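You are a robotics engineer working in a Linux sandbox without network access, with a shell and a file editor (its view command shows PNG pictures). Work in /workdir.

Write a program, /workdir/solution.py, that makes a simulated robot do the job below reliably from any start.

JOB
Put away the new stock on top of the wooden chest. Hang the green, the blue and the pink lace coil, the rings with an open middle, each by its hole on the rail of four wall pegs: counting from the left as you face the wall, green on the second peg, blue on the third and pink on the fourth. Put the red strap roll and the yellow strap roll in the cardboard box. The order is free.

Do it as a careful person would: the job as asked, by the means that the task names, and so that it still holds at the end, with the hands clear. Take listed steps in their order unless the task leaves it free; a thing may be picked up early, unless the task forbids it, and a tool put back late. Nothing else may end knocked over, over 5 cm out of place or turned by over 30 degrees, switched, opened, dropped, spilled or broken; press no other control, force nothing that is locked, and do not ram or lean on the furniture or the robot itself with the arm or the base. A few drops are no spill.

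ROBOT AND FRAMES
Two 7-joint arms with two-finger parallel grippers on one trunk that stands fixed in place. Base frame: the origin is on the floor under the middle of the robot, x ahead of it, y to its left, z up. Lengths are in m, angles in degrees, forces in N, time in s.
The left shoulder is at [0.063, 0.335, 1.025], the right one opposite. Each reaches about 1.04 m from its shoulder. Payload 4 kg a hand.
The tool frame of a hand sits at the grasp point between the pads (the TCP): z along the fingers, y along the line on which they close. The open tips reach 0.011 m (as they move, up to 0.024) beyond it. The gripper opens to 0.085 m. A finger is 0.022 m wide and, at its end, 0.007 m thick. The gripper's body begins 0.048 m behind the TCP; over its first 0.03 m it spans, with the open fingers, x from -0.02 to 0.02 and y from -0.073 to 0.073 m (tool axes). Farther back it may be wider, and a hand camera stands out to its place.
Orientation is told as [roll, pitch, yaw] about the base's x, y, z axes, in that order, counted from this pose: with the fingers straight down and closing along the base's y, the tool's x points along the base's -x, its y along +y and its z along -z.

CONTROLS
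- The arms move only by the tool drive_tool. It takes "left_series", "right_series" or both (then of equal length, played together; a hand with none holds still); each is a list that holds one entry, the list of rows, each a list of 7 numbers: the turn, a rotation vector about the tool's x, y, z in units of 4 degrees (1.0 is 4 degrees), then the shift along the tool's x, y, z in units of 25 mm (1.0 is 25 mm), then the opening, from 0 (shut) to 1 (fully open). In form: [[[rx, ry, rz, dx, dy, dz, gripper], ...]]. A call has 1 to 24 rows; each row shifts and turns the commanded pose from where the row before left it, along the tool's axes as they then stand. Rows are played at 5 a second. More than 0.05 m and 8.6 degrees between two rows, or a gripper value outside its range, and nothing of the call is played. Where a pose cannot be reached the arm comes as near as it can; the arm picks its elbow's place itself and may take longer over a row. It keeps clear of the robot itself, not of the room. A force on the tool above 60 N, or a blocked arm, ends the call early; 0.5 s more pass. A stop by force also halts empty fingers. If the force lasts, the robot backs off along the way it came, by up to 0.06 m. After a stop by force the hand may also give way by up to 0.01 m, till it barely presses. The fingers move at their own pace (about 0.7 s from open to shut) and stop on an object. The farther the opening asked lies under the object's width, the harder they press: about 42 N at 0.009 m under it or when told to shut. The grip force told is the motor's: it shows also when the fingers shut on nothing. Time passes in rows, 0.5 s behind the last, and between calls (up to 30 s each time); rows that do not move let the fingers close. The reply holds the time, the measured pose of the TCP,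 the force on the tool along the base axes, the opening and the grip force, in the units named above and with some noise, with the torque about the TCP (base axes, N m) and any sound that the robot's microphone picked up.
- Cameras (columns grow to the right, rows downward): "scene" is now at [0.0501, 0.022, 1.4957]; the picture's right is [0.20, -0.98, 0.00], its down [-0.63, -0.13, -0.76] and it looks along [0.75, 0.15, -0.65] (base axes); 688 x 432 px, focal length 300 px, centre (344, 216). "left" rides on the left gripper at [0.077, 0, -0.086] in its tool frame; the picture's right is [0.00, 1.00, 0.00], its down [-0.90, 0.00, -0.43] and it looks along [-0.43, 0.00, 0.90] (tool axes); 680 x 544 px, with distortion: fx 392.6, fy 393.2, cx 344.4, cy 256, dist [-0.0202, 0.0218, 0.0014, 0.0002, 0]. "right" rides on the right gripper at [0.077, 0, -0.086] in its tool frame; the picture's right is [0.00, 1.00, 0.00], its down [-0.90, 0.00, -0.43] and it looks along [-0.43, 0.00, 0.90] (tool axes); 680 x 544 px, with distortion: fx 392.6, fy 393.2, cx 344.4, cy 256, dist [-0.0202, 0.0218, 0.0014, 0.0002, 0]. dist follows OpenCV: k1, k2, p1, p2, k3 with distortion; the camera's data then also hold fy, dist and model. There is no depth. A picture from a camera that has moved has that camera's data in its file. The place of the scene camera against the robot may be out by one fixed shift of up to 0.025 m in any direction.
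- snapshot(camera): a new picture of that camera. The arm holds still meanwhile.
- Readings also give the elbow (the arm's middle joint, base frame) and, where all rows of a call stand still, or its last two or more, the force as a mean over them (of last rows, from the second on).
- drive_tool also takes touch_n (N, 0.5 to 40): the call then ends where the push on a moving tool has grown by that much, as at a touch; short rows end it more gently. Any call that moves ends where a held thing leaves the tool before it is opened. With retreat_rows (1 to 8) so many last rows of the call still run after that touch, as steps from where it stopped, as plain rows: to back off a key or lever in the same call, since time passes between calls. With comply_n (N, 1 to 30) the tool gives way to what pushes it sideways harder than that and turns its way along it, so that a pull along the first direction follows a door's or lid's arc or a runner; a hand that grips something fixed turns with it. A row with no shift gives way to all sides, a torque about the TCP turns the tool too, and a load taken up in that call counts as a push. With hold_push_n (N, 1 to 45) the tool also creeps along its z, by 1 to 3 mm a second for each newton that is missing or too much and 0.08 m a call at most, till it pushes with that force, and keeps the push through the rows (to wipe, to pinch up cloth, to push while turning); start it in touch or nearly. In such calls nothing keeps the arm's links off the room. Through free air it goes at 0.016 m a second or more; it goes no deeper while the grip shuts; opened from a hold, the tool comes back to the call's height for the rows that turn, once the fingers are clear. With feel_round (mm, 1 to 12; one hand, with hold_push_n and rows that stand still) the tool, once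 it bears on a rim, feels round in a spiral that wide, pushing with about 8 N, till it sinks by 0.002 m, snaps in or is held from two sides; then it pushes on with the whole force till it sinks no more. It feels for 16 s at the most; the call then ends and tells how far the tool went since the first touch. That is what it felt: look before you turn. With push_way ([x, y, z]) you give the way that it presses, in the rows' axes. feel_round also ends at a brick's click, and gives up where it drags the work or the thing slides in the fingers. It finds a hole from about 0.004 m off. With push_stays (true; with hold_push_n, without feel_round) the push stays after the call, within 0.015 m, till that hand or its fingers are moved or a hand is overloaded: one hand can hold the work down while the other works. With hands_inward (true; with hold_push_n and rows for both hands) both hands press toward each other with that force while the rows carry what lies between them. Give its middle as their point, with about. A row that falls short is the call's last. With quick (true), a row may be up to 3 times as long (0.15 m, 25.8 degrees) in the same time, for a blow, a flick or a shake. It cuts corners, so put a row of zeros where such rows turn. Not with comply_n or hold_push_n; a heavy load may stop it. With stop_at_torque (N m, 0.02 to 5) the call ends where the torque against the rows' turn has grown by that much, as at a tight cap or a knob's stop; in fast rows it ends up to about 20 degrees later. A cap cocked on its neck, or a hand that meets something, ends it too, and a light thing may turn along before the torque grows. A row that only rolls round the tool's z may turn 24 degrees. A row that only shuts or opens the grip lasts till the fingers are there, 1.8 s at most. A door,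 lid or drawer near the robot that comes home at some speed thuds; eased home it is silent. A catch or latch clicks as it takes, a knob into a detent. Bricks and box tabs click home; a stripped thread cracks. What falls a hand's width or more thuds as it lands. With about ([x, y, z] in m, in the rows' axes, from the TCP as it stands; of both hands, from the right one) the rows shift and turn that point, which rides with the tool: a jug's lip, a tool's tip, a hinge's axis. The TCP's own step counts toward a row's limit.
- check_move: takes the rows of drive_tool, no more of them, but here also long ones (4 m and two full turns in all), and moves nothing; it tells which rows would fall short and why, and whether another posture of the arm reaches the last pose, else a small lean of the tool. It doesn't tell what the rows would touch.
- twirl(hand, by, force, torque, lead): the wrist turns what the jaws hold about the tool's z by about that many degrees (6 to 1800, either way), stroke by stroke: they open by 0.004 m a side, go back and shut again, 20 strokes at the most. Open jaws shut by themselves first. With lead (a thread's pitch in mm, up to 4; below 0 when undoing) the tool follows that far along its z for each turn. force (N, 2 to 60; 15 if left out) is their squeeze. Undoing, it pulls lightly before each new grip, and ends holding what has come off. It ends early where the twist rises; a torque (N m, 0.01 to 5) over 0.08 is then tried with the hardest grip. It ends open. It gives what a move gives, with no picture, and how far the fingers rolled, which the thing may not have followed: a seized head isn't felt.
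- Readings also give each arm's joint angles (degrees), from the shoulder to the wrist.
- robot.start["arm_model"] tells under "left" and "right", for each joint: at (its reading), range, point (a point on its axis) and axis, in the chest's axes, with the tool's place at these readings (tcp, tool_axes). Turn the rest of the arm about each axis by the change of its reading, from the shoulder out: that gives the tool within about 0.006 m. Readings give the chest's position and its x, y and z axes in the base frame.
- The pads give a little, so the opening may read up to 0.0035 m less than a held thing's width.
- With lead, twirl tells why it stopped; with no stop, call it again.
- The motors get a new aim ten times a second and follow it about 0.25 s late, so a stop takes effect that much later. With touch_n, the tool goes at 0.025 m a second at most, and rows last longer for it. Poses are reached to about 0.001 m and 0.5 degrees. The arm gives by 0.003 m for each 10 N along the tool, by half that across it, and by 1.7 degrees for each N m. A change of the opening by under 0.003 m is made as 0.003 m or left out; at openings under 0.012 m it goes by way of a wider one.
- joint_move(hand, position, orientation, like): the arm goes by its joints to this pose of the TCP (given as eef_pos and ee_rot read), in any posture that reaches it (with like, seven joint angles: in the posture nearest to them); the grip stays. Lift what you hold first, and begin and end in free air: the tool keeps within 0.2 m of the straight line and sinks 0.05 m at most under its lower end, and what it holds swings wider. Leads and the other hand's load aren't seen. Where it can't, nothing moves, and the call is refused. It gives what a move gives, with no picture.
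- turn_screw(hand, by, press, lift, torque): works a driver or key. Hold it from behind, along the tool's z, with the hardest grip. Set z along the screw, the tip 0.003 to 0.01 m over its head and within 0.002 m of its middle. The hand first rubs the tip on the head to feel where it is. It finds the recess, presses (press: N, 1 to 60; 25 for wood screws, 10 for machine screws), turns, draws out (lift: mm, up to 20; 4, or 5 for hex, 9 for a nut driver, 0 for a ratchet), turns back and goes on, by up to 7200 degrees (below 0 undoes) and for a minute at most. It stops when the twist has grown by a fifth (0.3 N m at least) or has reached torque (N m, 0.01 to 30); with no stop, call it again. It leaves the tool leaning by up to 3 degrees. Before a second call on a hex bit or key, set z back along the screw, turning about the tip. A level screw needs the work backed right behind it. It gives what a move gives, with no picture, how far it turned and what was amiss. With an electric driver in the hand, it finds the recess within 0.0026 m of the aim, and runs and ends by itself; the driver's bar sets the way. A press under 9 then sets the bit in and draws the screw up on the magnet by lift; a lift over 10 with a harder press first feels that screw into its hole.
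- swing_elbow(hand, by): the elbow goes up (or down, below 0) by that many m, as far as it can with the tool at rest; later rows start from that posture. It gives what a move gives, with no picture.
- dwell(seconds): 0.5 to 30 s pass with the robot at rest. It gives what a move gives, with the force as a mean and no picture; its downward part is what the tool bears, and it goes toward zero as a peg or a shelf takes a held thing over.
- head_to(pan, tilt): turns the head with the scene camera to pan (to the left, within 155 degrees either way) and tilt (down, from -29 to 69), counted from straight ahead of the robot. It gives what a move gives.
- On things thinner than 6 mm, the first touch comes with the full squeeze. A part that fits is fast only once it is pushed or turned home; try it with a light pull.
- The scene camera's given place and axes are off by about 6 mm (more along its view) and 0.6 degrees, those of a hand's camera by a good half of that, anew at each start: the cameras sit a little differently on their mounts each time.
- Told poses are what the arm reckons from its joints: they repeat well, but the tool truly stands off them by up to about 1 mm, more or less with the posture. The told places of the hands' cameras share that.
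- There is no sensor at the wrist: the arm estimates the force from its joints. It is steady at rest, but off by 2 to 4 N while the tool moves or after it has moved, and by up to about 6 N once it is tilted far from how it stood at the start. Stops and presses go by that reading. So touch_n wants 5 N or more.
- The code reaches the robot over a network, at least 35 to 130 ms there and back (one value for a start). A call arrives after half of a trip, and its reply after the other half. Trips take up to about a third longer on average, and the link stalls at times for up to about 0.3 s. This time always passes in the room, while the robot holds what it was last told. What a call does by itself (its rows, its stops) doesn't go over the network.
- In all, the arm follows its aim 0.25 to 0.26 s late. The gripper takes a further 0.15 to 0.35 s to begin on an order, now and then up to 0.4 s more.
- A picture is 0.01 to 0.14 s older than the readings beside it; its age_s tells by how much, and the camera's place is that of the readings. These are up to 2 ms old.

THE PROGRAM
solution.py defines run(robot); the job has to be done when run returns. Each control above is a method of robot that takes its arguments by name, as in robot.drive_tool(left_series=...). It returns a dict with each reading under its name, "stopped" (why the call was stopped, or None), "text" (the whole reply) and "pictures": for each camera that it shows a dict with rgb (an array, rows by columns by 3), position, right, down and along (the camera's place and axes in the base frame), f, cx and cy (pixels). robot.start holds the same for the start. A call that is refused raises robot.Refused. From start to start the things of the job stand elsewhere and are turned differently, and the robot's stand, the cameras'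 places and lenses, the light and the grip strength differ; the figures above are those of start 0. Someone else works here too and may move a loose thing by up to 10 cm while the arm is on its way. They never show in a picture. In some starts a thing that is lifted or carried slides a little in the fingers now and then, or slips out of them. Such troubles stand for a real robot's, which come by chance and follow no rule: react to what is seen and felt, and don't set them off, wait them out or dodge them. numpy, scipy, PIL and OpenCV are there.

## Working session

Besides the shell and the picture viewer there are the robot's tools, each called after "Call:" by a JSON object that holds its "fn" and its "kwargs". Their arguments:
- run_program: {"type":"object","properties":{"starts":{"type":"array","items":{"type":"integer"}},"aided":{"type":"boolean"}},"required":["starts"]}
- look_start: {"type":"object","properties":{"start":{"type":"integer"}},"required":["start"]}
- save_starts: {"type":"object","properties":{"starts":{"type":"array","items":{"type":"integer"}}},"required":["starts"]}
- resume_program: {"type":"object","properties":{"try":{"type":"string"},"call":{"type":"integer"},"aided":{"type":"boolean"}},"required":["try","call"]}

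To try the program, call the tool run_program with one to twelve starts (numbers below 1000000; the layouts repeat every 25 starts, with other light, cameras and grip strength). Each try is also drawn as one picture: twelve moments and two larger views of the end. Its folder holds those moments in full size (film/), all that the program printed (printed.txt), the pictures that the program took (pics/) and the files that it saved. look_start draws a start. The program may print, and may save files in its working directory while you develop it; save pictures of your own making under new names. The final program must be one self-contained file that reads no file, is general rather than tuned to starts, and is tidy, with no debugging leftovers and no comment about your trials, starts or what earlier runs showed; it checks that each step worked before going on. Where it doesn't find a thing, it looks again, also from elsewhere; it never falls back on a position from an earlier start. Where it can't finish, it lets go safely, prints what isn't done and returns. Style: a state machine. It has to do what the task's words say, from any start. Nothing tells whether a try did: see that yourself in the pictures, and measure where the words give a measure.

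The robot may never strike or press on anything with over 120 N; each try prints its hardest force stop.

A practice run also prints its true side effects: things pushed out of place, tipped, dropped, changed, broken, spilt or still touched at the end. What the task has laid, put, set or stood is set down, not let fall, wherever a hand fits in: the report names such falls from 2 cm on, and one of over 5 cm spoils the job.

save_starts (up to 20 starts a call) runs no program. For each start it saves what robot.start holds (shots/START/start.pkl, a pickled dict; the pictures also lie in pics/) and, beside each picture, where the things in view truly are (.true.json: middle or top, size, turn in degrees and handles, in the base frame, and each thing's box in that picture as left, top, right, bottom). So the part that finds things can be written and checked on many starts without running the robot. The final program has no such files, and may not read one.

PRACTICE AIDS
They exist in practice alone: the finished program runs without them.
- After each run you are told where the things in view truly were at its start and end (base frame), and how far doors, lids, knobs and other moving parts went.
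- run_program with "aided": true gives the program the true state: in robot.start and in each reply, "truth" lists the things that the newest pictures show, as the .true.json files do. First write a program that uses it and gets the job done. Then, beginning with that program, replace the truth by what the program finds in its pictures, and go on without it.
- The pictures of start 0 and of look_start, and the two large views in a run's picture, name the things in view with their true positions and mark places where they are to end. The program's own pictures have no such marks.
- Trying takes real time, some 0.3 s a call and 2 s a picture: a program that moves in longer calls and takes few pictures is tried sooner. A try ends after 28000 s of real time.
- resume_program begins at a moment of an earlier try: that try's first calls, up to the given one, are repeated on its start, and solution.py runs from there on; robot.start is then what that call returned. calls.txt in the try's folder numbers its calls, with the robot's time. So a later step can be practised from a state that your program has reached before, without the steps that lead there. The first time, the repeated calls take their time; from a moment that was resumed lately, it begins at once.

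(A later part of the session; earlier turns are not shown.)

View /tmp/m.png

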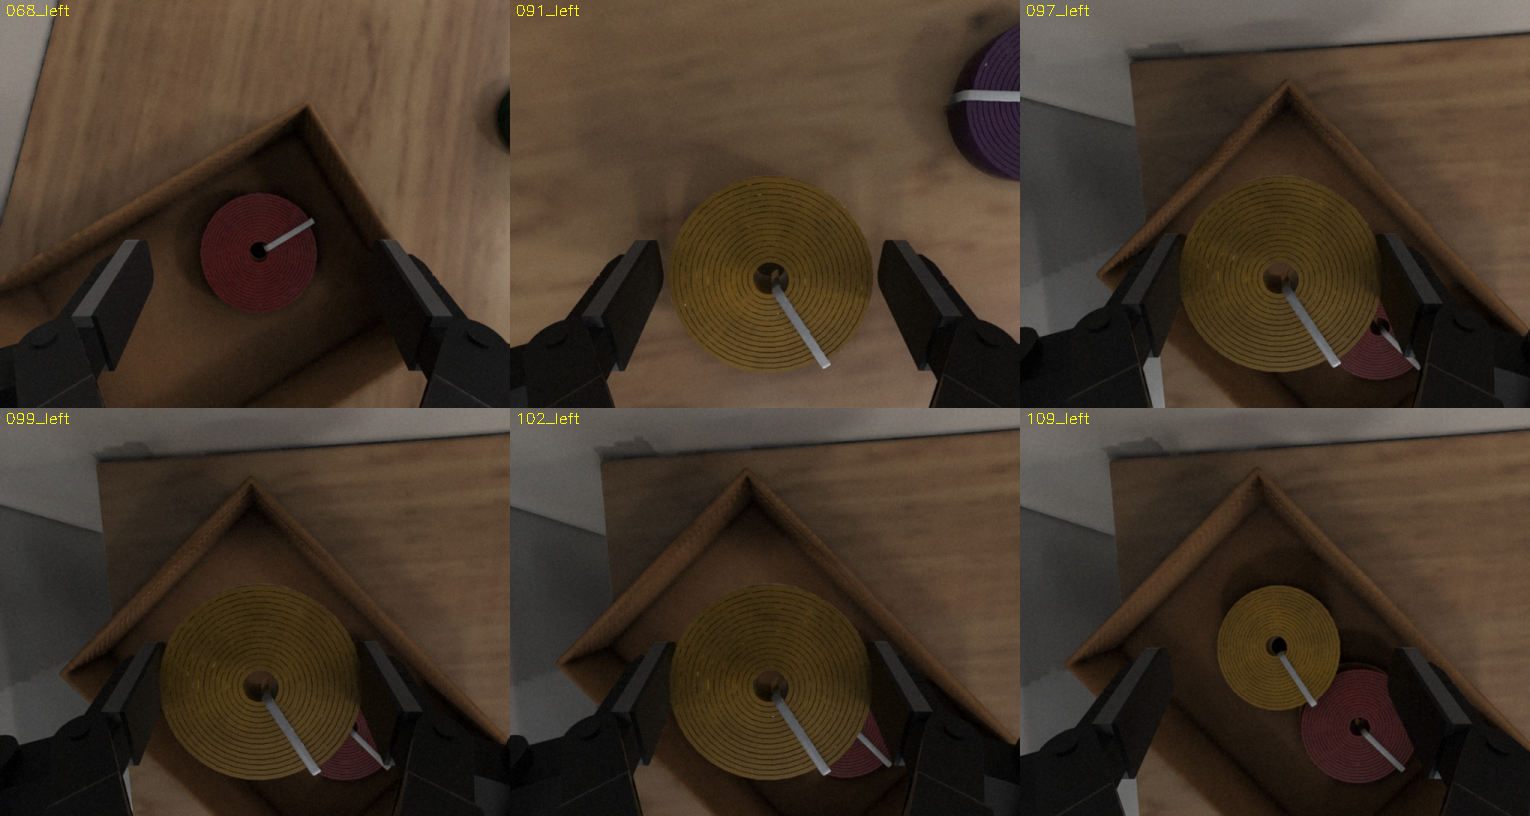

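```bash
cd /workdir; cat dev/p2_room.py
```

```text
# ------------------------------------------------------------------ the room


@dataclass
class Solid:
    """An obstacle: a block, or a cylinder about its z axis."""

    centre: np.ndarray
    axes: np.ndarray
    half: np.ndarray
    round: bool = False

    def distance(self, points):
        local = np.abs((points - self.centre) @ self.axes)
        if self.round:
            local[..., 0], local[..., 1] = np.hypot(local[..., 0], local[..., 1]), 0
        beyond = local - self.half
        return np.linalg.norm(np.maximum(beyond, 0), axis=-1) + np.minimum(beyond.max(axis=-1), 0)


def solids_of(thing):
    if thing.name != "box":
        return [Solid(thing.centre, thing.axes, thing.half, round=True)]
    walls = []
    for way, sign in itertools.product(np.eye(3)[:2], (1, -1)):
        middle = sign * way * (thing.half - CARDBOARD / 2)
        half = np.where(way, CARDBOARD / 2, thing.half)
        walls.append(Solid(thing.centre + thing.axes @ middle, thing.axes, half))
    return walls


class Room:
    """What is known of the chest, the wall, the pegs and the loose things."""

    def __init__(self, rail, top):
        self.rail = rail  # its middle, on the wall
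        self.top = top  # the height of the chest's top
        self.axes = np.eye(3)  # into the wall, to the left, up
        self.pegs = []  # their tips, from left to right
        self.things = {}

    @property
    def origin(self):
        """Where the chest's top meets the wall, under the rail's middle."""
        return np.append(self.rail[:2], self.top)

    @property
    def heading(self):
        return bearing(self.axes[:, 0])

    @property
    def peg_axes(self):
        """Axes whose z runs along a peg toward the wall and whose x points upward."""
        return hand_axes(self.heading, 90 - PEG_RISE)

    def local(self, points):
        return (points - self.origin) @ self.axes

    def point(self, local):
        return self.origin + np.asarray(local) @ self.axes.T

    def set_pegs(self, tips):
        self.pegs = tips + np.outer(tips[:, 2].mean() - tips[:, 2], UP)  # the rail is level
        self.axes = turn("z", bearing(tips[0] - tips[-1]) - 90)
        self.rail = np.mean(tips, axis=0) + PEG_REACH * self.axes[:, 0] - 0.005 * UP

    def set_top(self, height):
        for thing in self.things.values():
            thing.centre[2] += height - self.top
        self.top = height

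    def over_chest(self, point, margin):
        ahead, left, _ = self.local(point)
        return -CHEST_DEPTH - margin < ahead < margin and abs(left) < CHEST_WIDTH / 2 + margin

    def over_box(self, point):
        box = self.things.get("box")
        return bool(box and (np.abs(box.local(point)) < box.half)[:2].all())

    def floor_under(self, point):
        return self.top + CARDBOARD * self.over_box(point)

    def is_hung(self, name):
        return name in self.things and self.things[name].centre[2] > self.top + 0.15

    def is_threaded(self, coil):
        """Whether the coil's peg goes through its hole."""
        *aside, depth = (coil.centre - self.pegs[PEG_OF[coil.name]]) @ self.peg_axes
        square = abs(coil.axes[:, 2] @ self.peg_axes[:, 2]) > 0.85
        return square and depth > THREADED / 2 and np.hypot(*aside) < HOLE_RADIUS + PEG_RADIUS

    def is_done(self, name):
        if name in PEG_OF or name not in self.things:
            return self.is_hung(name)
        centre = self.things[name].centre
        return self.over_box(centre) and centre[2] < self.top + 2 * SHAPES["box"][2] - 0.005

    def solids(self, but=None):
        solids = [s for name, thing in self.things.items() if name != but for s in solids_of(thing)]
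        axes, half = self.peg_axes, np.array([PEG_RADIUS, PEG_RADIUS, PEG_REACH / 2])
        solids += [Solid(tip + half[2] * axes[:, 2], axes, half, round=True) for tip in self.pegs]
        return solids + [Solid(self.rail, self.axes, RAIL_HALF)]

    def clearance(self, balls, solids):
        """The least room around the balls of each pose; the top counts as a little lower."""
        centres, radii = balls[..., :3], balls[..., 3]
        ahead, left, height = np.moveaxis(self.local(centres), -1, 0)
        bounds = [-ahead, CHEST_WIDTH / 2 + ELBOW_ROOM - np.abs(left), height + 0.012]
        least = np.min(bounds + [solid.distance(centres) for solid in solids], axis=0)
        return (least - radii).min(axis=-1)

    def is_flat(self, thing):
        return thing.centre[2] < self.floor_under(thing.centre) + thing.half[2] + 0.005

    def oddness(self, thing):
        """A pose's misfit, and more if it is new, upside down, in something else or in the air."""
        last = self.things.get(thing.name)
        surprise = (min(thing.offset(last) / 0.03, 1) if last else 0) + (thing.axes[2, 2] < 0)
        room = self.clearance(thing.balls(), self.solids(but=thing.name))
        unsound = -room if self.is_flat(thing) or thing.lean > 75 else abs(room)
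        return thing.misfit + 0.0005 * surprise + 0.15 * np.clip(unsound - 0.004, 0, 0.015)

    def pose_of(self, name, blob):
        """Where a thing would be that shows as this blob: hung, flat or propped up."""
        if name in PEG_OF and len(self.pegs):
            middle = self.pegs[PEG_OF[name]] + self.peg_axes @ [-HOLE_RADIUS, 0, THREADED]
            sighted = blob.origin + blob.ray * np.linalg.norm(middle - blob.origin)
            if np.linalg.norm(sighted - middle) < 0.045:
                hung = Thing(name, middle, self.peg_axes @ turn("x", 180))
                if pose := hung.fitted(blob, (0.01, 0.01, 0.02), (15, 15, 40), self.peg_axes):
                    return pose
        spot = on_plane(blob.origin, blob.ray, self.origin + 0.02 * UP)
        if blob.ray[2] > 0 or not self.over_chest(spot, margin=0.04):
            return None
        floor = self.top if name == "box" else self.floor_under(spot)
        guess = name, blob, floor, self.things.get(name)
        poses = [(self.oddness(pose), pose) for pose in lying(*guess)]
        handicap = 0.0005 + 0.25 * blob.grain(spot)
        if name != "box" and blob.whole > 0.5 and all(odd > handicap for odd, _ in poses):
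            poses += [(self.oddness(pose) + handicap, pose) for pose in propped(*guess)]
        return min(poses, key=lambda pair: pair[0])[1] if poses else None

    def locate(self, name, blobs):
        """The pose that best explains one of the blobs; it replaces a less certain one."""
        fits = [(pose, b) for b in blobs if b.whole > 0.3 and (pose := self.pose_of(name, b))]
        if alike := self.things.get(LOOK_ALIKE.get(name)):
            fits = [fit for fit in fits if np.linalg.norm(fit[0].centre - alike.centre) > 0.015]
        if not fits:
            return None
        new, blob = min(fits, key=lambda fit: fit[0].misfit * fit[0].doubt)
        old = self.things.get(name)
        if not (old and old.doubt < 0.7 * new.doubt and old.explains(blob)):
            self.things[name] = new
        return new

    def observe(self, view, held=None):
        """Bring the things' poses up to date from a view; returns the names of those it shows."""
        seen = {"box"} if self.locate("box", view.blobs("box")) else set()
        rim = self.things["box"].balls() if "box" in self.things else NO_BALLS
        known = [held] if held else []
        for name in (name for name in ROUND if not (held and held.name == name)):
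            blobs = [b for b in view.blobs(name, rim) if not any(k.covers(b) for k in known)]
            if pose := self.locate(name, blobs):
                seen.add(name)
                known.append(pose)
        return seen


# ------------------------------------------------------------------ the arms


class Link:
    """The robot's controls, and its newest readings."""

    def __init__(self, robot):
        self.robot = robot
        self.reading = dict(robot.start)

    def call(self, control, **arguments):
        """Use a control; returns whether it ended at the touch that was asked for."""
        try:
            reply = getattr(self.robot, control)(**arguments)
        except self.robot.Refused as refusal:
            raise Setback(f"{control} was refused: {refusal}") from refusal
        self.reading.update(reply)
        stopped = reply.get("stopped")
        if stopped and "as was asked" not in stopped:
            raise Setback(stopped)
        return bool(stopped)

    def picture(self, camera):
        self.call("snapshot", camera=camera)
        return self.reading["pictures"][camera]


class Arm:
    """One arm, with what its hand holds, as a thing in the tool frame."""

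    def __init__(self, link, side):
        self.link, self.side, self.sign = link, side, SIDES[side]
        self.opening = MAX_GAP
        self.held = None

    def read(self, name):
        return np.array(self.link.reading[f"{self.side}_{name}"], float)

    @property
    def gap(self):
        return float(self.read("finger_gap"))

    @property
    def joints(self):
        return self.read("joint angles")

    @property
    def pose(self):
        rotation = Rotation.from_euler("xyz", self.read("ee_rot"), degrees=True)
        return self.read("eef_pos"), rotation.as_matrix() @ AXES_AT_ZERO

    @property
    def load(self):
        """What the hand holds, in the base frame."""
        return self.held and self.held.in_base(*self.pose)

    @property
    def park_pose(self):
        return PARK * [1, self.sign, 1], hand_axes(0, 10)

    @property
    def is_twisted(self):
        """Whether the arm has left the kind of posture that the plans count on."""
        return not np.abs(self.joints - joints_for(self.side, *self.pose)).max() < 60

    def balls(self):
        return arm_balls(*self.pose, self.read("elbow"), self.gap)

    def solid(self):
        """The hand and wrist as an obstacle to the other arm."""
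        position, axes = self.pose
        return Solid(position - 0.17 * axes[:, 2], axes, np.array([0.1, 0.1, 0.2]), round=True)

    def is_at(self, position, axes, within=0.008, degrees=4):
        here, now = self.pose
        return np.linalg.norm(here - position) < within and angle_between(now, axes) < degrees

    def check_arrival(self, position, axes):
        if not self.is_at(position, axes):
            raise Setback(f"the {self.side} arm fell short")

    def play(self, rows, **options):
        options[f"{self.side}_series"] = [np.insert(rows, 6, self.opening / MAX_GAP, 1).tolist()]
        return self.link.call("drive_tool", **options)

    def grip(self, opening):
        self.opening = opening
        self.play(np.zeros((3, 6)))

    def open(self):
        self.grip(MAX_GAP)
        if self.gap < MAX_GAP - 0.002:
            self.grip(0)
            raise Setback("the fingers have no room to open")

    def still_holds(self):
        """Shut the fingers anew on what they were holding, and forget it if it is gone."""
        if self.held:
            self.grip(0)
            if self.gap < self.held.half[1]:
                self.held = None
        return bool(self.held)

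    def ease(self, height):
        """Raise the aim to end a push; the tool itself rises by less."""
        self.play([[0, 0, 0, *(height * UP @ self.pose[1] / ROW_SHIFT)]])

    def follow(self, positions, axes, **options):
        """Take the tool through these poses; returns whether a touch ended the move."""
        here, now = self.pose
        before = np.insert(axes[:-1], 0, now, axis=0)
        shifts = np.einsum("ni,nij->nj", np.diff(positions, axis=0, prepend=[here]), before)
        rows = np.column_stack([turn_between(before, axes) / ROW_TURN, shifts / ROW_SHIFT])
        for first in range(0, len(rows), MAX_ROWS):
            if self.play(rows[first : first + MAX_ROWS], **options):
                return True
        self.check_arrival(positions[-1], axes[-1])
        return False

    def slide(self, position, axes=None, step=0.02, **options):
        """Go straight to a pose; returns whether a touch ended the move."""
        here, now = self.pose
        rotation = turn_between(now, now if axes is None else axes)
        count = int(max(np.linalg.norm(position - here) / step, np.linalg.norm(rotation) / 6)) + 1
        shares = np.linspace(0, 1, count + 1)[1:, None]
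        turns = Rotation.from_rotvec(shares * rotation, degrees=True).as_matrix()
        return self.follow(here + shares * (position - here), now @ turns, **options)

    def creep(self, position):
        """Go slowly toward a position; returns whether something stops the tool on the way.

        The force reading is rough, so a touch counts only when it recurs at the same place.
        """
        last = np.inf
        while self.slide(position, step=0.001, touch_n=GENTLE):
            left = np.linalg.norm(position - self.pose[0])
            if left > last - 0.0015:
                return True
            last = left
        return False

    def swing(self, posture):
        """Go to a posture with the tool on a straight line.

        On the way the elbow drifts, so it is put back before it can stray out to the side.
        """
        positions, axes, _ = pose_for(self.side, straight_path(self.side, self.joints, posture, 21))
        step = np.linalg.norm(np.diff(positions, axis=0), axis=1).max()
        count = int(20 * max(step / 0.035, angle_between(axes[:-1], axes[1:]).max() / 7)) + 2
        path = straight_path(self.side, self.joints, posture, count)[1:]
        while len(path):
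            positions, axes, elbows = pose_for(self.side, path)
            aside = self.sign * elbows_along(self.side, self.joints, positions, axes)[:, 1]
            strays = aside > np.maximum(self.sign * elbows[:, 1] + ELBOW_DRIFT, ELBOW_FREE)
            safe = max(np.argmax(np.append(strays, True)), 1)
            self.follow(positions[:safe], axes[:safe])
            if safe < len(path) or np.linalg.norm(self.read("elbow") - elbows[-1]) > 0.06:
                self.raise_elbow(path[safe - 1])
            path = path[safe:]

    def raise_elbow(self, posture):
        """With the tool at rest, get to this posture or at least near it."""
        try:
            self.move_joints(posture)
        except Setback:
            self.link.call("swing_elbow", hand=self.side, by=0.2)

    def move_joints(self, posture):
        position, axes, _ = pose_for(self.side, posture)
        self.link.call(
            "joint_move",
            hand=self.side,
            position=position.tolist(),
            orientation=Rotation.from_matrix(axes @ AXES_AT_ZERO).as_euler("xyz", True).tolist(),
            like=posture.tolist(),
        )


# ------------------------------------------------------------------ planning


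@dataclass
class Plan:
    """A tool pose at which to take or leave a thing; false if there is none."""

    cost: float = np.inf
    position: np.ndarray = None
    axes: np.ndarray = None
    arm: Arm = None
    direct: bool = True  # whether the thing can go to its goal in this grasp
    pull: np.ndarray = None  # how to slide the thing, if it is dragged instead

    def __bool__(self):
        return bool(self.cost < np.inf)

    @property
    def hover(self):
        return self.position + HOVER * UP, self.axes


def cheapest(costs, positions, axes):
    best = np.argmin(costs)
    return Plan(costs[best], positions[best], axes[best])


class Planner:
    """Chooses grasps, places and routes that the arms can reach and that are clear of the room."""

    def __init__(self, room, arms):
        self.room, self.arms = room, arms
        self.relays = Counter()  # how often each thing has been set down to be taken anew
        self.misses = {name: [] for name in STOCK}  # the tool's axes in plans that came to nothing

    def obstacles(self, arm, but):
        return self.room.solids(but) + [other.solid() for other in self.arms if other is not arm]

    def costs(self, arm, positions, axes, ways, but=None, held=None, gap=MAX_GAP):
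        """How awkward it is to take each pose at each of the offsets; infinite if it can't be."""
        costs = np.zeros(len(positions))
        solids = self.obstacles(arm, but)
        least = np.full(len(positions), ROOMY)
        for offset in ways:
            live = np.flatnonzero(least > TIGHT)
            joints = joints_for(arm.side, positions[live] + offset, axes[live])
            reached = ~np.isnan(joints[:, 0])
            least[live[~reached]] = 0
            live, joints = live[reached], joints[reached]
            balls = arm_balls(*pose_for(arm.side, joints), gap, held)
            least[live] = np.minimum(least[live], self.room.clearance(balls, solids))
            strain = np.maximum(28 - joints[:, 3], 0) / 7 + (joints[:, 4] / 70) ** 2
            costs[live] = np.maximum(costs[live], strain + (joints[:, 6] / 150) ** 2)
        return np.where(least > TIGHT, costs + 8 * (1 - least / ROOMY) ** 2, np.inf)

    def staleness(self, name, axes):
        """What it costs to come at a thing in a way that has failed; the first miss is free."""
        return 6 * sum(angle_between(axes, tried) < 25 for tried in self.misses[name][1:])

    def grasp(self, thing):
        """The best way to take a thing from above."""
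        return min((self.grasp_by(arm, thing) for arm in self.arms), key=lambda plan: plan.cost)

    def grasp_by(self, arm, thing):
        """An arm's best grasp of a thing, counting what it then takes to put it away."""
        costs, positions, axes, tilts = self.holds(arm, thing)
        best, relay_cost = Plan(), RELAY_COST * (1 + self.relays[thing.name])
        for tilt in TILTS:
            plan = cheapest(np.where(tilts == tilt, costs, np.inf), positions, axes)
            if plan.cost < best.cost:
                held = thing.in_tool(plan.position, plan.axes)
                onward = self.goal(arm, held).cost if thing.lean < 20 else np.inf
                plan.cost += min(onward, relay_cost)
                if plan.cost < best.cost:
                    best = replace(plan, arm=arm, direct=onward < relay_cost)
        return best

    def holds(self, arm, thing):
        """Costs, poses and tilts of grasps along a level line through a thing's centre.

        On a coil the pads reach down to the floor, to get past its ridge; on a roll they stay
        higher, for room in the box. The more they tilt, the nearer to their corners they pinch.
        """
        headings, tilts = grid(range(-180, 180, 5), TILTS).T
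        axes, slant, width = hand_axes(headings, tilts), np.radians(tilts), 2 * thing.half[1]
        height = max(thing.centre[2] - 0.008, self.room.floor_under(thing.centre) + RIDGE)
        pinch = np.append(thing.centre[:2], height + (0.004 if thing.name in ROLLS else 0))
        aside = 0.007 * np.minimum(tilts / 25, 1)
        from_tip = (RIDGE - (FINGER_HALF_WIDTH - aside) * np.sin(slant)) / np.cos(slant)
        in_tool = np.column_stack([-aside, 0 * aside, tip_reach(width) - from_tip])
        positions = pinch - np.einsum("nij,nj->ni", axes, in_tool)

        span = thing.extent(axes[..., 1]) + thing.extent(-axes[..., 1])
        fits = (np.abs(axes[..., 1] @ thing.axes[:, 2]) < 0.25) & (span < MAX_GAP - 0.005)
        costs = np.full(len(axes), np.inf)
        costs[fits] = self.costs(arm, positions[fits], axes[fits], DESCENT, thing.name)
        costs += (span - width) / 0.002 + tilts / (6 if thing.name in PEG_OF else 25)
        costs += np.linalg.norm(axes - arm.pose[1], axis=(1, 2)) / 3
        costs += self.staleness(thing.name, axes)
        return costs + 3 * np.linalg.norm(thing.centre - arm.pose[0]), positions, axes, tilts

    def drag(self, thing):
        """The best way to slide a hemmed-in thing into the open, shut fingers on its middle."""
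        room, name = self.room, thing.name
        if not room.is_flat(thing):
            return Plan()
        pulls = np.concatenate([length * compass(12) for length in (0.04, 0.08, 0.12)])
        shifts = np.insert(np.linspace(0 * pulls, pulls, 7), 3, 0, axis=-1)
        margins = room.clearance(thing.balls() + shifts[:, :, None], room.solids(but=name))
        pulls = pulls[margins.min(axis=0) > min(margins[0, 0], 0) - 0.002]

        headings, tilts = grid(range(-180, 180, 15), range(0, 60, 5)).T
        axes = hand_axes(headings, tilts)
        tips = np.outer(np.minimum(tilts / 25, 1), [-FINGER_HALF_WIDTH, 0, 0]) + tip_reach(0) * UP
        spot = thing.centre + thing.half[2] * (UP if name in ROLLS else -UP)
        positions = spot - np.einsum("nij,nj->ni", axes, tips)
        effort = tilts / 10 + self.staleness(name, axes)
        for pull in pulls[np.argsort(self.spot_costs(thing.centre + pulls, but=name))][:8]:
            ways = np.concatenate([DESCENT, [pull / 2], DESCENT + pull])
            plans = []
            for arm in self.arms:
                costs = self.costs(arm, positions, axes, ways, name, gap=0) + effort
                plans.append(replace(cheapest(costs, positions, axes), arm=arm, pull=pull))
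            if best := min(plans, key=lambda plan: plan.cost):
                return best
        return Plan()

    def goal(self, arm, held):
        return self.hanging(arm, held) if held.name in PEG_OF else self.boxing(arm, held)

    def hanging(self, arm, held):
        """The pose in which the held coil is threaded on its peg."""
        peg_axes = self.room.peg_axes
        middle = self.room.pegs[PEG_OF[held.name]] + THREADED * peg_axes[:, 2]
        turns, nods = grid((0, -8, 8), (0, -8, 8)).T
        axes = hand_axes(self.room.heading + turns, 90 - PEG_RISE + level_tilt(held) + nods)
        positions = middle - axes @ held.centre
        ways = np.outer((0, 0.5, 1), -STAND_OFF * peg_axes[:, 2])
        costs = self.costs(arm, positions, axes, ways, held.name)
        return cheapest(costs + (np.abs(turns) + np.abs(nods)) / 6, positions, axes)

    def settings(self, arm, held, floors, headings):
        """Costs and poses, by spot and heading, for setting the held thing down on these points."""
        axes = hand_axes(headings, np.clip(level_tilt(held), TILTS[0], TILTS[-1]))
        rest = held.extent(-UP @ axes[0]) * UP
        positions = (floors[:, None] + rest - axes @ held.centre).reshape(-1, 3)
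        axes = np.tile(axes, (len(floors), 1, 1))
        costs = self.costs(arm, positions, axes, DESCENT, held.name, held)
        costs += np.linalg.norm(axes - arm.pose[1], axis=(1, 2)) / 6
        return costs.reshape(len(floors), -1), positions, axes

    def boxing(self, arm, held):
        """The pose that sets the held roll down in the box and leaves room for the other one.

        It goes on top of the other one only if a new grasp hasn't opened a place beside it.
        """
        box = self.room.things.get("box")
        if not box:
            return Plan()
        spots = grid(np.linspace(-0.06, 0.06, 13), (-0.025, -0.012, 0, 0.012, 0.025), [0])
        floors = box.centre + spots @ box.axes.T + (CARDBOARD - box.half[2]) * UP
        headings = bearing(box.axes[:, 0]) + np.arange(0, 360, 15)
        costs, positions, axes = self.settings(arm, held, floors, headings)
        boxed = [self.room.things[n] for n in ROLLS if n != held.name and self.room.is_done(n)]
        if not boxed:
            apart = np.linalg.norm(spots[:, None] - spots, axis=2) > 2 * held.half[0] + ROOMY
            same_grasp = np.where(apart, costs.min(axis=1), np.inf).min(axis=1)
            other_grasp = 16 - 25 * apart.mean(axis=1)  # the more spots are left, the likelier
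            costs = (costs + np.minimum(same_grasp, other_grasp)[:, None]) / 2
        plan = cheapest(costs.ravel(), positions, axes)
        if not plan and boxed and boxed[0].lean < 20 and self.relays[held.name]:
            on_top = boxed[0].centre + (boxed[0].half[2] + ROOMY) * UP
            costs, positions, axes = self.settings(arm, held, on_top[None], headings)
            plan = cheapest(costs.ravel() + 2 + level_tilt(held) / 5, positions - ROOMY * UP, axes)
        return plan

    def spot_costs(self, spots, but=None):
        """How far points are from the place that both hands reach best, and how hemmed in."""
        costs = 100 * ((self.room.local(spots)[:, 0] + 0.33) ** 2 + spots[:, 1] ** 2)
        for solid in self.room.solids(but):
            costs += np.maximum(0.1 - solid.distance(spots), 0) * 80
        return costs + [0 if self.room.over_chest(spot, margin=-0.06) else np.inf for spot in spots]

    def free_spots(self):
        """Points on the top that are outside the box, with their costs."""
        ahead, aside = np.arange(-0.38, -0.19, 0.03), np.arange(-0.33, 0.34, 0.03)
        spots = self.room.point(grid(ahead, aside, [0]))
        spots = spots[[not self.room.over_box(spot) for spot in spots]]
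        return spots, self.spot_costs(spots + 0.01 * UP)

    def probe(self, arm, spots, spot_costs):
        """The pose in which shut fingers touch the top at one of these spots."""
        axes = np.array([hand_axes(self.room.heading, 0)] * len(spots))
        positions = spots + tip_reach(0) * UP
        costs = self.costs(arm, positions, axes, DESCENT, gap=MAX_GAP / 2)
        return cheapest(costs + spot_costs, positions, axes)

    def relay(self, arm, held):
        """The pose that sets the held thing down on a free spot."""
        spots, spot_costs = self.free_spots()
        costs, positions, axes = self.settings(arm, held, spots, np.arange(-180, 180, 15))
        askew = np.abs((axes @ held.axes[:, 0]) @ self.room.axes[:, 1]) * (held.name in PEG_OF)
        return cheapest((costs + spot_costs[:, None]).ravel() + askew, positions, axes)

    def route(self, arm, position, axes):
        """Postures that lead to a pose, by way of points farther back or up where needed."""
        goal = joints_for(arm.side, position, axes)
        if np.isnan(goal).any():
            raise Setback(f"the {arm.side} arm can't reach there")
        solids = self.obstacles(arm, arm.held and arm.held.name)

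        def clearance(path):
            balls = arm_balls(*pose_for(arm.side, path), arm.gap, arm.held)
            return self.room.clearance(balls, solids).min()

        def detours(position, axes):
            postures = joints_for(arm.side, position + DETOURS, np.array([axes] * len(DETOURS)))
            return [[]] + [[posture] for posture in postures if not np.isnan(posture).any()]

        wanted = min(2 * ROOMY, clearance(np.array([arm.joints, goal])) - 0.004)
        routes = [a + b + [goal] for a in detours(*arm.pose) for b in detours(position, axes)]
        best, best_room = None, -np.inf
        for route in sorted(routes, key=len):
            legs = itertools.pairwise([arm.joints, *route])
            path = np.concatenate([straight_path(arm.side, *leg, 25) for leg in legs])
            room = clearance(path) if within_limits(path).all() else min(clearance(path), 0)
            if room > best_room + 0.002:
                best, best_room = route, room
            if best_room > wanted:
                break
        if best_room < min(0, wanted):
            raise Setback(f"there is no clear way for the {arm.side} arm")
        return best


def level_tilt(held):
    """The tilt of the hand at which the thing that it holds lies level."""
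    axis = held.axes[:, 2] * np.sign(held.axes[2, 2])
    return np.degrees(np.arctan2(-axis[0], axis[2]))
```

```bash
cd /workdir; cat dev/t_229.py; cat dev/p0_head.py | head -150; cat runs/042_start240/pics/097_left.json
```

```text
import sys,glob; sys.path.insert(0,'/workdir/dev')
import geo, numpy as np, cv2
from vis import *; from mont import mont
np.set_printoptions(precision=4,suppress=True)
d='/workdir/runs/041_start229/pics/'
first=geo.load(d+'004_left'); wood=wood_tint(first['rgb']); shift=finger_shift(first); print(wood,shift)
room=Room(np.array([0.9,0.01,1.15]),0.86); ims=[]
for f in sorted(glob.glob(d+'*_left.png')):
    n=int(f.split('/')[-1][:3])
    if not (88<n<110 or n==4): continue
    pic=geo.load(f[:-4]); v=View(pic,shift,wood,NO_BALLS); im=pic['rgb'][...,::-1].copy()
    B=v.blobs('green'); p=room.locate('green',B)
    print(n,pic['position'],[(b.area,round(b.whole,2)) for b in B],p and (p.centre,round(p.lean),round(bearing(p.axes[:,0])),round(p.misfit*1e3,1),round(p.doubt*1e3,1)))
    im[v.cores['green']]=(0,200,0); ims.append(im)
mont(ims,'/tmp/m.png',4,0.5)
"""Hang three lace coils on their wall pegs and put two strap rolls in the box.

Job is a state machine. It measures the chest's top and the pegs, and then handles one thing at
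a time: survey, aim, grasp, and then hang it, box it or set it down where a better grasp can be
had. A thing that no hand fits round is first dragged into the open. A step that fails its check
raises Setback, which leads to a safe state and a new survey. What is done is read from pictures.

Lengths are in metres, angles in degrees and forces in newtons.
"""

import itertools
from collections import Counter
from contextlib import suppress
from dataclasses import dataclass, replace
from enum import Enum, auto

import cv2
import numpy as np
from scipy.ndimage import map_coordinates
from scipy.spatial.transform import Rotation

# ------------------------------------------------------------------- the job

PEG_OF = {"green": 1, "blue": 2, "pink": 3}  # counted from 0, from the left
ROLLS = ("red", "yellow")
STOCK = (*ROLLS, *PEG_OF)
ROUND = (*STOCK, "purple")  # the purple roll stays where it is

# Half length, half width and half height of each thing.
SHAPES = {
    "box": (0.1100, 0.0750, 0.025),
    "red": (0.0375, 0.0375, 0.009),
    "yellow": (0.0375, 0.0375, 0.009),
    "green": (0.0385, 0.0340, 0.011),
    "blue": (0.0415, 0.0372, 0.011),
    "pink": (0.0422, 0.0383, 0.011),
    "purple": (0.0310, 0.0310, 0.006),
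}
# A coil is a low cone, widest at a ridge this high over its underside.
RIDGE = 0.006
# Its side: how far it lies inside the ridge, at heights from the underside to the top.
COIL_SIDE = np.array([(0.003, 0), (0, RIDGE), (0.0055, 0.018), (0.013, 0.0215)])
HOLE_RADIUS = 0.016
CARDBOARD = 0.003  # thickness of the box's walls and floor
CHEST_DEPTH, CHEST_WIDTH = 0.45, 0.80
ELBOW_ROOM = 0.13  # how far the arms may go beyond the chest's ends

RAIL_HALF = np.array([0.022, CHEST_WIDTH / 2, 0.04])  # of a block that covers the rail
PEG_COUNT = 4
PEG_RADIUS = 0.0055
PEG_REACH = 0.107  # from the wall to a peg's tip
PEG_RISE = 8.0

# Tints (log R/G, log G/B), counted from that of the chest's wood: from pale in a sheen to deep.
TINTS = {
    "wood": ((-0.05, -0.06), (0.035, 0.035)),
    "grey": ((-0.25, -0.31), (-0.22, -0.25)),
    "box": ((0.11, 0.11), (0.17, 0.25)),
    "green": ((-0.52, -0.10), (-0.95, 0.15)),
    "blue": ((-0.42, -0.62), (-0.80, -0.98)),
    "pink": ((0.18, -0.35), (0.50, -0.46)),
    "red": ((0.42, -0.27), (0.90, -0.24)),
    "yellow": ((0.0, 0.28), (0.08, 0.90)),
    "purple": ((0.03, -0.60), (0.30, -0.93)),
}
LOOK_ALIKE = {"red": "pink", "pink": "red"}  # in a sheen or in shade

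# ----------------------------------------------------------------- the robot

SIDES = {"left": 1, "right": -1}
SHOULDER = np.array([0.06, 0.33, 1.0246])
UPPER_ARM, FOREARM, HAND = 0.4208, 0.3143, 0.3095
JOINT_LOW = np.array([-170, -120, -170, 14, -170, -115, -170])
JOINT_HIGH = np.array([170, 120, 170, 140, 170, 115, 170])
AXES_AT_ZERO = np.diag([-1.0, 1.0, -1.0])  # the tool's, where roll, pitch and yaw read 0
ROW_TURN, ROW_SHIFT, MAX_ROWS = 4, 0.025, 24
MAX_GAP = 0.085
FINGER_HALF_WIDTH = 0.011
CAMERA_IN_TOOL = np.array([0.077, 0.0, -0.086])
CAMERA_AXES = np.array([[0.0, -0.903, -0.430], [1.0, 0.0, 0.0], [0.0, -0.430, 0.903]])

# Balls (x, y, z, radius) that cover the hand and the wrist, in the tool frame.
HAND_BALLS = np.array(
    [(0, y, z, 0.023) for y in (-0.052, -0.026, 0, 0.026, 0.052) for z in (-0.064, -0.088)]
    + [(0.052, y, -0.148, 0.032) for y in (-0.025, 0.025)]
    + [(0.081, 0, -0.103, 0.027), (-0.033, 0, -0.105, 0.031)]
    + [(0, 0, z, 0.050) for z in (-0.125, -0.165, -0.205)]
    + [(0, 0, -0.255, 0.065), (0, 0, -HAND, 0.080)]
)
# Balls that cover a finger, counted from the middle of the inner edge of its tip.
FINGER_BALLS = np.array(
    [(x, 0.004, z, 0.005) for x in (-0.006, 0.006) for z in (-0.005, -0.013, -0.021, -0.030)]
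    + [(0, 0.007, -0.022, 0.008), (0, 0.005, -0.040, 0.014), (0, 0.014, -0.055, 0.016)]
    + [(x, y, z, 0.0075) for x in (-0.008, 0.008) for y, z in ((0.015, -0.044), (0.0257, -0.051))]
)
FOREARM_RADII = (0.10, 0.06, 0.06, 0.06, 0.06)  # from the elbow on, which needs room to drift
ELBOW_FREE, ELBOW_DRIFT = 0.385, 0.02  # how far aside it may always go, and how far beyond plan

AHEAD, UP = np.array([1.0, 0.0, 0.0]), np.array([0.0, 0.0, 1.0])
NO_BALLS = np.empty((0, 4))

# --------------------------------------------------------------- how to work

GUARD, GENTLE = 9, 7  # the force that ends a brisk move, and a slow one
OVERSHOOT = 0.025  # how far beyond an expected touch a slow move aims
HOVER = 0.08  # how high a hand stays over the pose in which it takes or leaves a thing
DESCENT = np.outer((0, 0.3, 0.6, 1), HOVER * UP)
PARK = np.array([0.33, 0.33, 1.10])  # of the left hand, out of the head's view of the chest
TILTS = (0, 10, 20, 30, 40, 50)
TIGHT, ROOMY = 0.0015, 0.012  # the least and the wished-for clearance
RELAY_COST = 12
THREADED = 0.036  # how far beyond the peg's tip a coil is hung
STAND_OFF = 0.085  # how far back from there the hand lines up
DETOURS = np.array([[0, 0, 0.07], [-0.08, 0, 0], [-0.1, 0, 0.08], [-0.2, 0, 0.1]])
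MISFIT = 0.0038  # the worst match of an outline that still counts as the thing
MAX_TRIES, MAX_SETBACKS = 10, 40

# Places for a hand's camera; the later ones serve when the first has not been enough.
# Ahead, aside, up and the hand's tilt, in the base frame:
OVERVIEWS = ((0.425, 0.255, 1.33, 55), (0.385, 0.19, 1.33, 60), (0.465, 0.205, 1.33, 50))
# Back and up from the rail:
PEG_VIEWS = ((0.35, 0.305), (0.32, 0.31), (0.37, 0.29))
# Back from the wall, aside, up from the top, and the hand's tilt:
SEARCH_VIEWS = ((0.45, 0.22, 0.46, 55), (0.27, 0.2, 0.42, 45))


class Setback(Exception):
    """A step did not work out."""


# ------------------------------------------------------------------ geometry


def unit(v):
    return v / np.linalg.norm(v, axis=-1, keepdims=True)


def turn(axis, degrees):
    """Rotation matrices about one of the axes "x", "y" or "z"."""
    vectors = np.multiply.outer(np.radians(degrees), np.eye(3)["xyz".index(axis)])
    matrices = Rotation.from_rotvec(vectors.reshape(-1, 3)).as_matrix()
    return matrices.reshape(*np.shape(degrees), 3, 3)


def hand_axes(heading, tilt):
    """Tool axes with the fingers leaning from straight down toward a heading, camera ahead."""
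    return turn("z", heading) @ turn("y", -np.asarray(tilt)) @ np.diag([1.0, -1.0, -1.0])


def turn_between(axes_a, axes_b):
{"position": [0.8235, 0.3112, 1.0712], "right": [-0.0599, -0.9982, -0.0035], "down": [-0.9937, 0.0594, 0.096], "along": [-0.0956, 0.0092, -0.9954], "f": 392.6, "cx": 344.4, "cy": 256.0, "fy": 393.2, "dist": [-0.0202, 0.0218, 0.0014, 0.0002, 0], "model": "radial", "age_s": 0.025}
```

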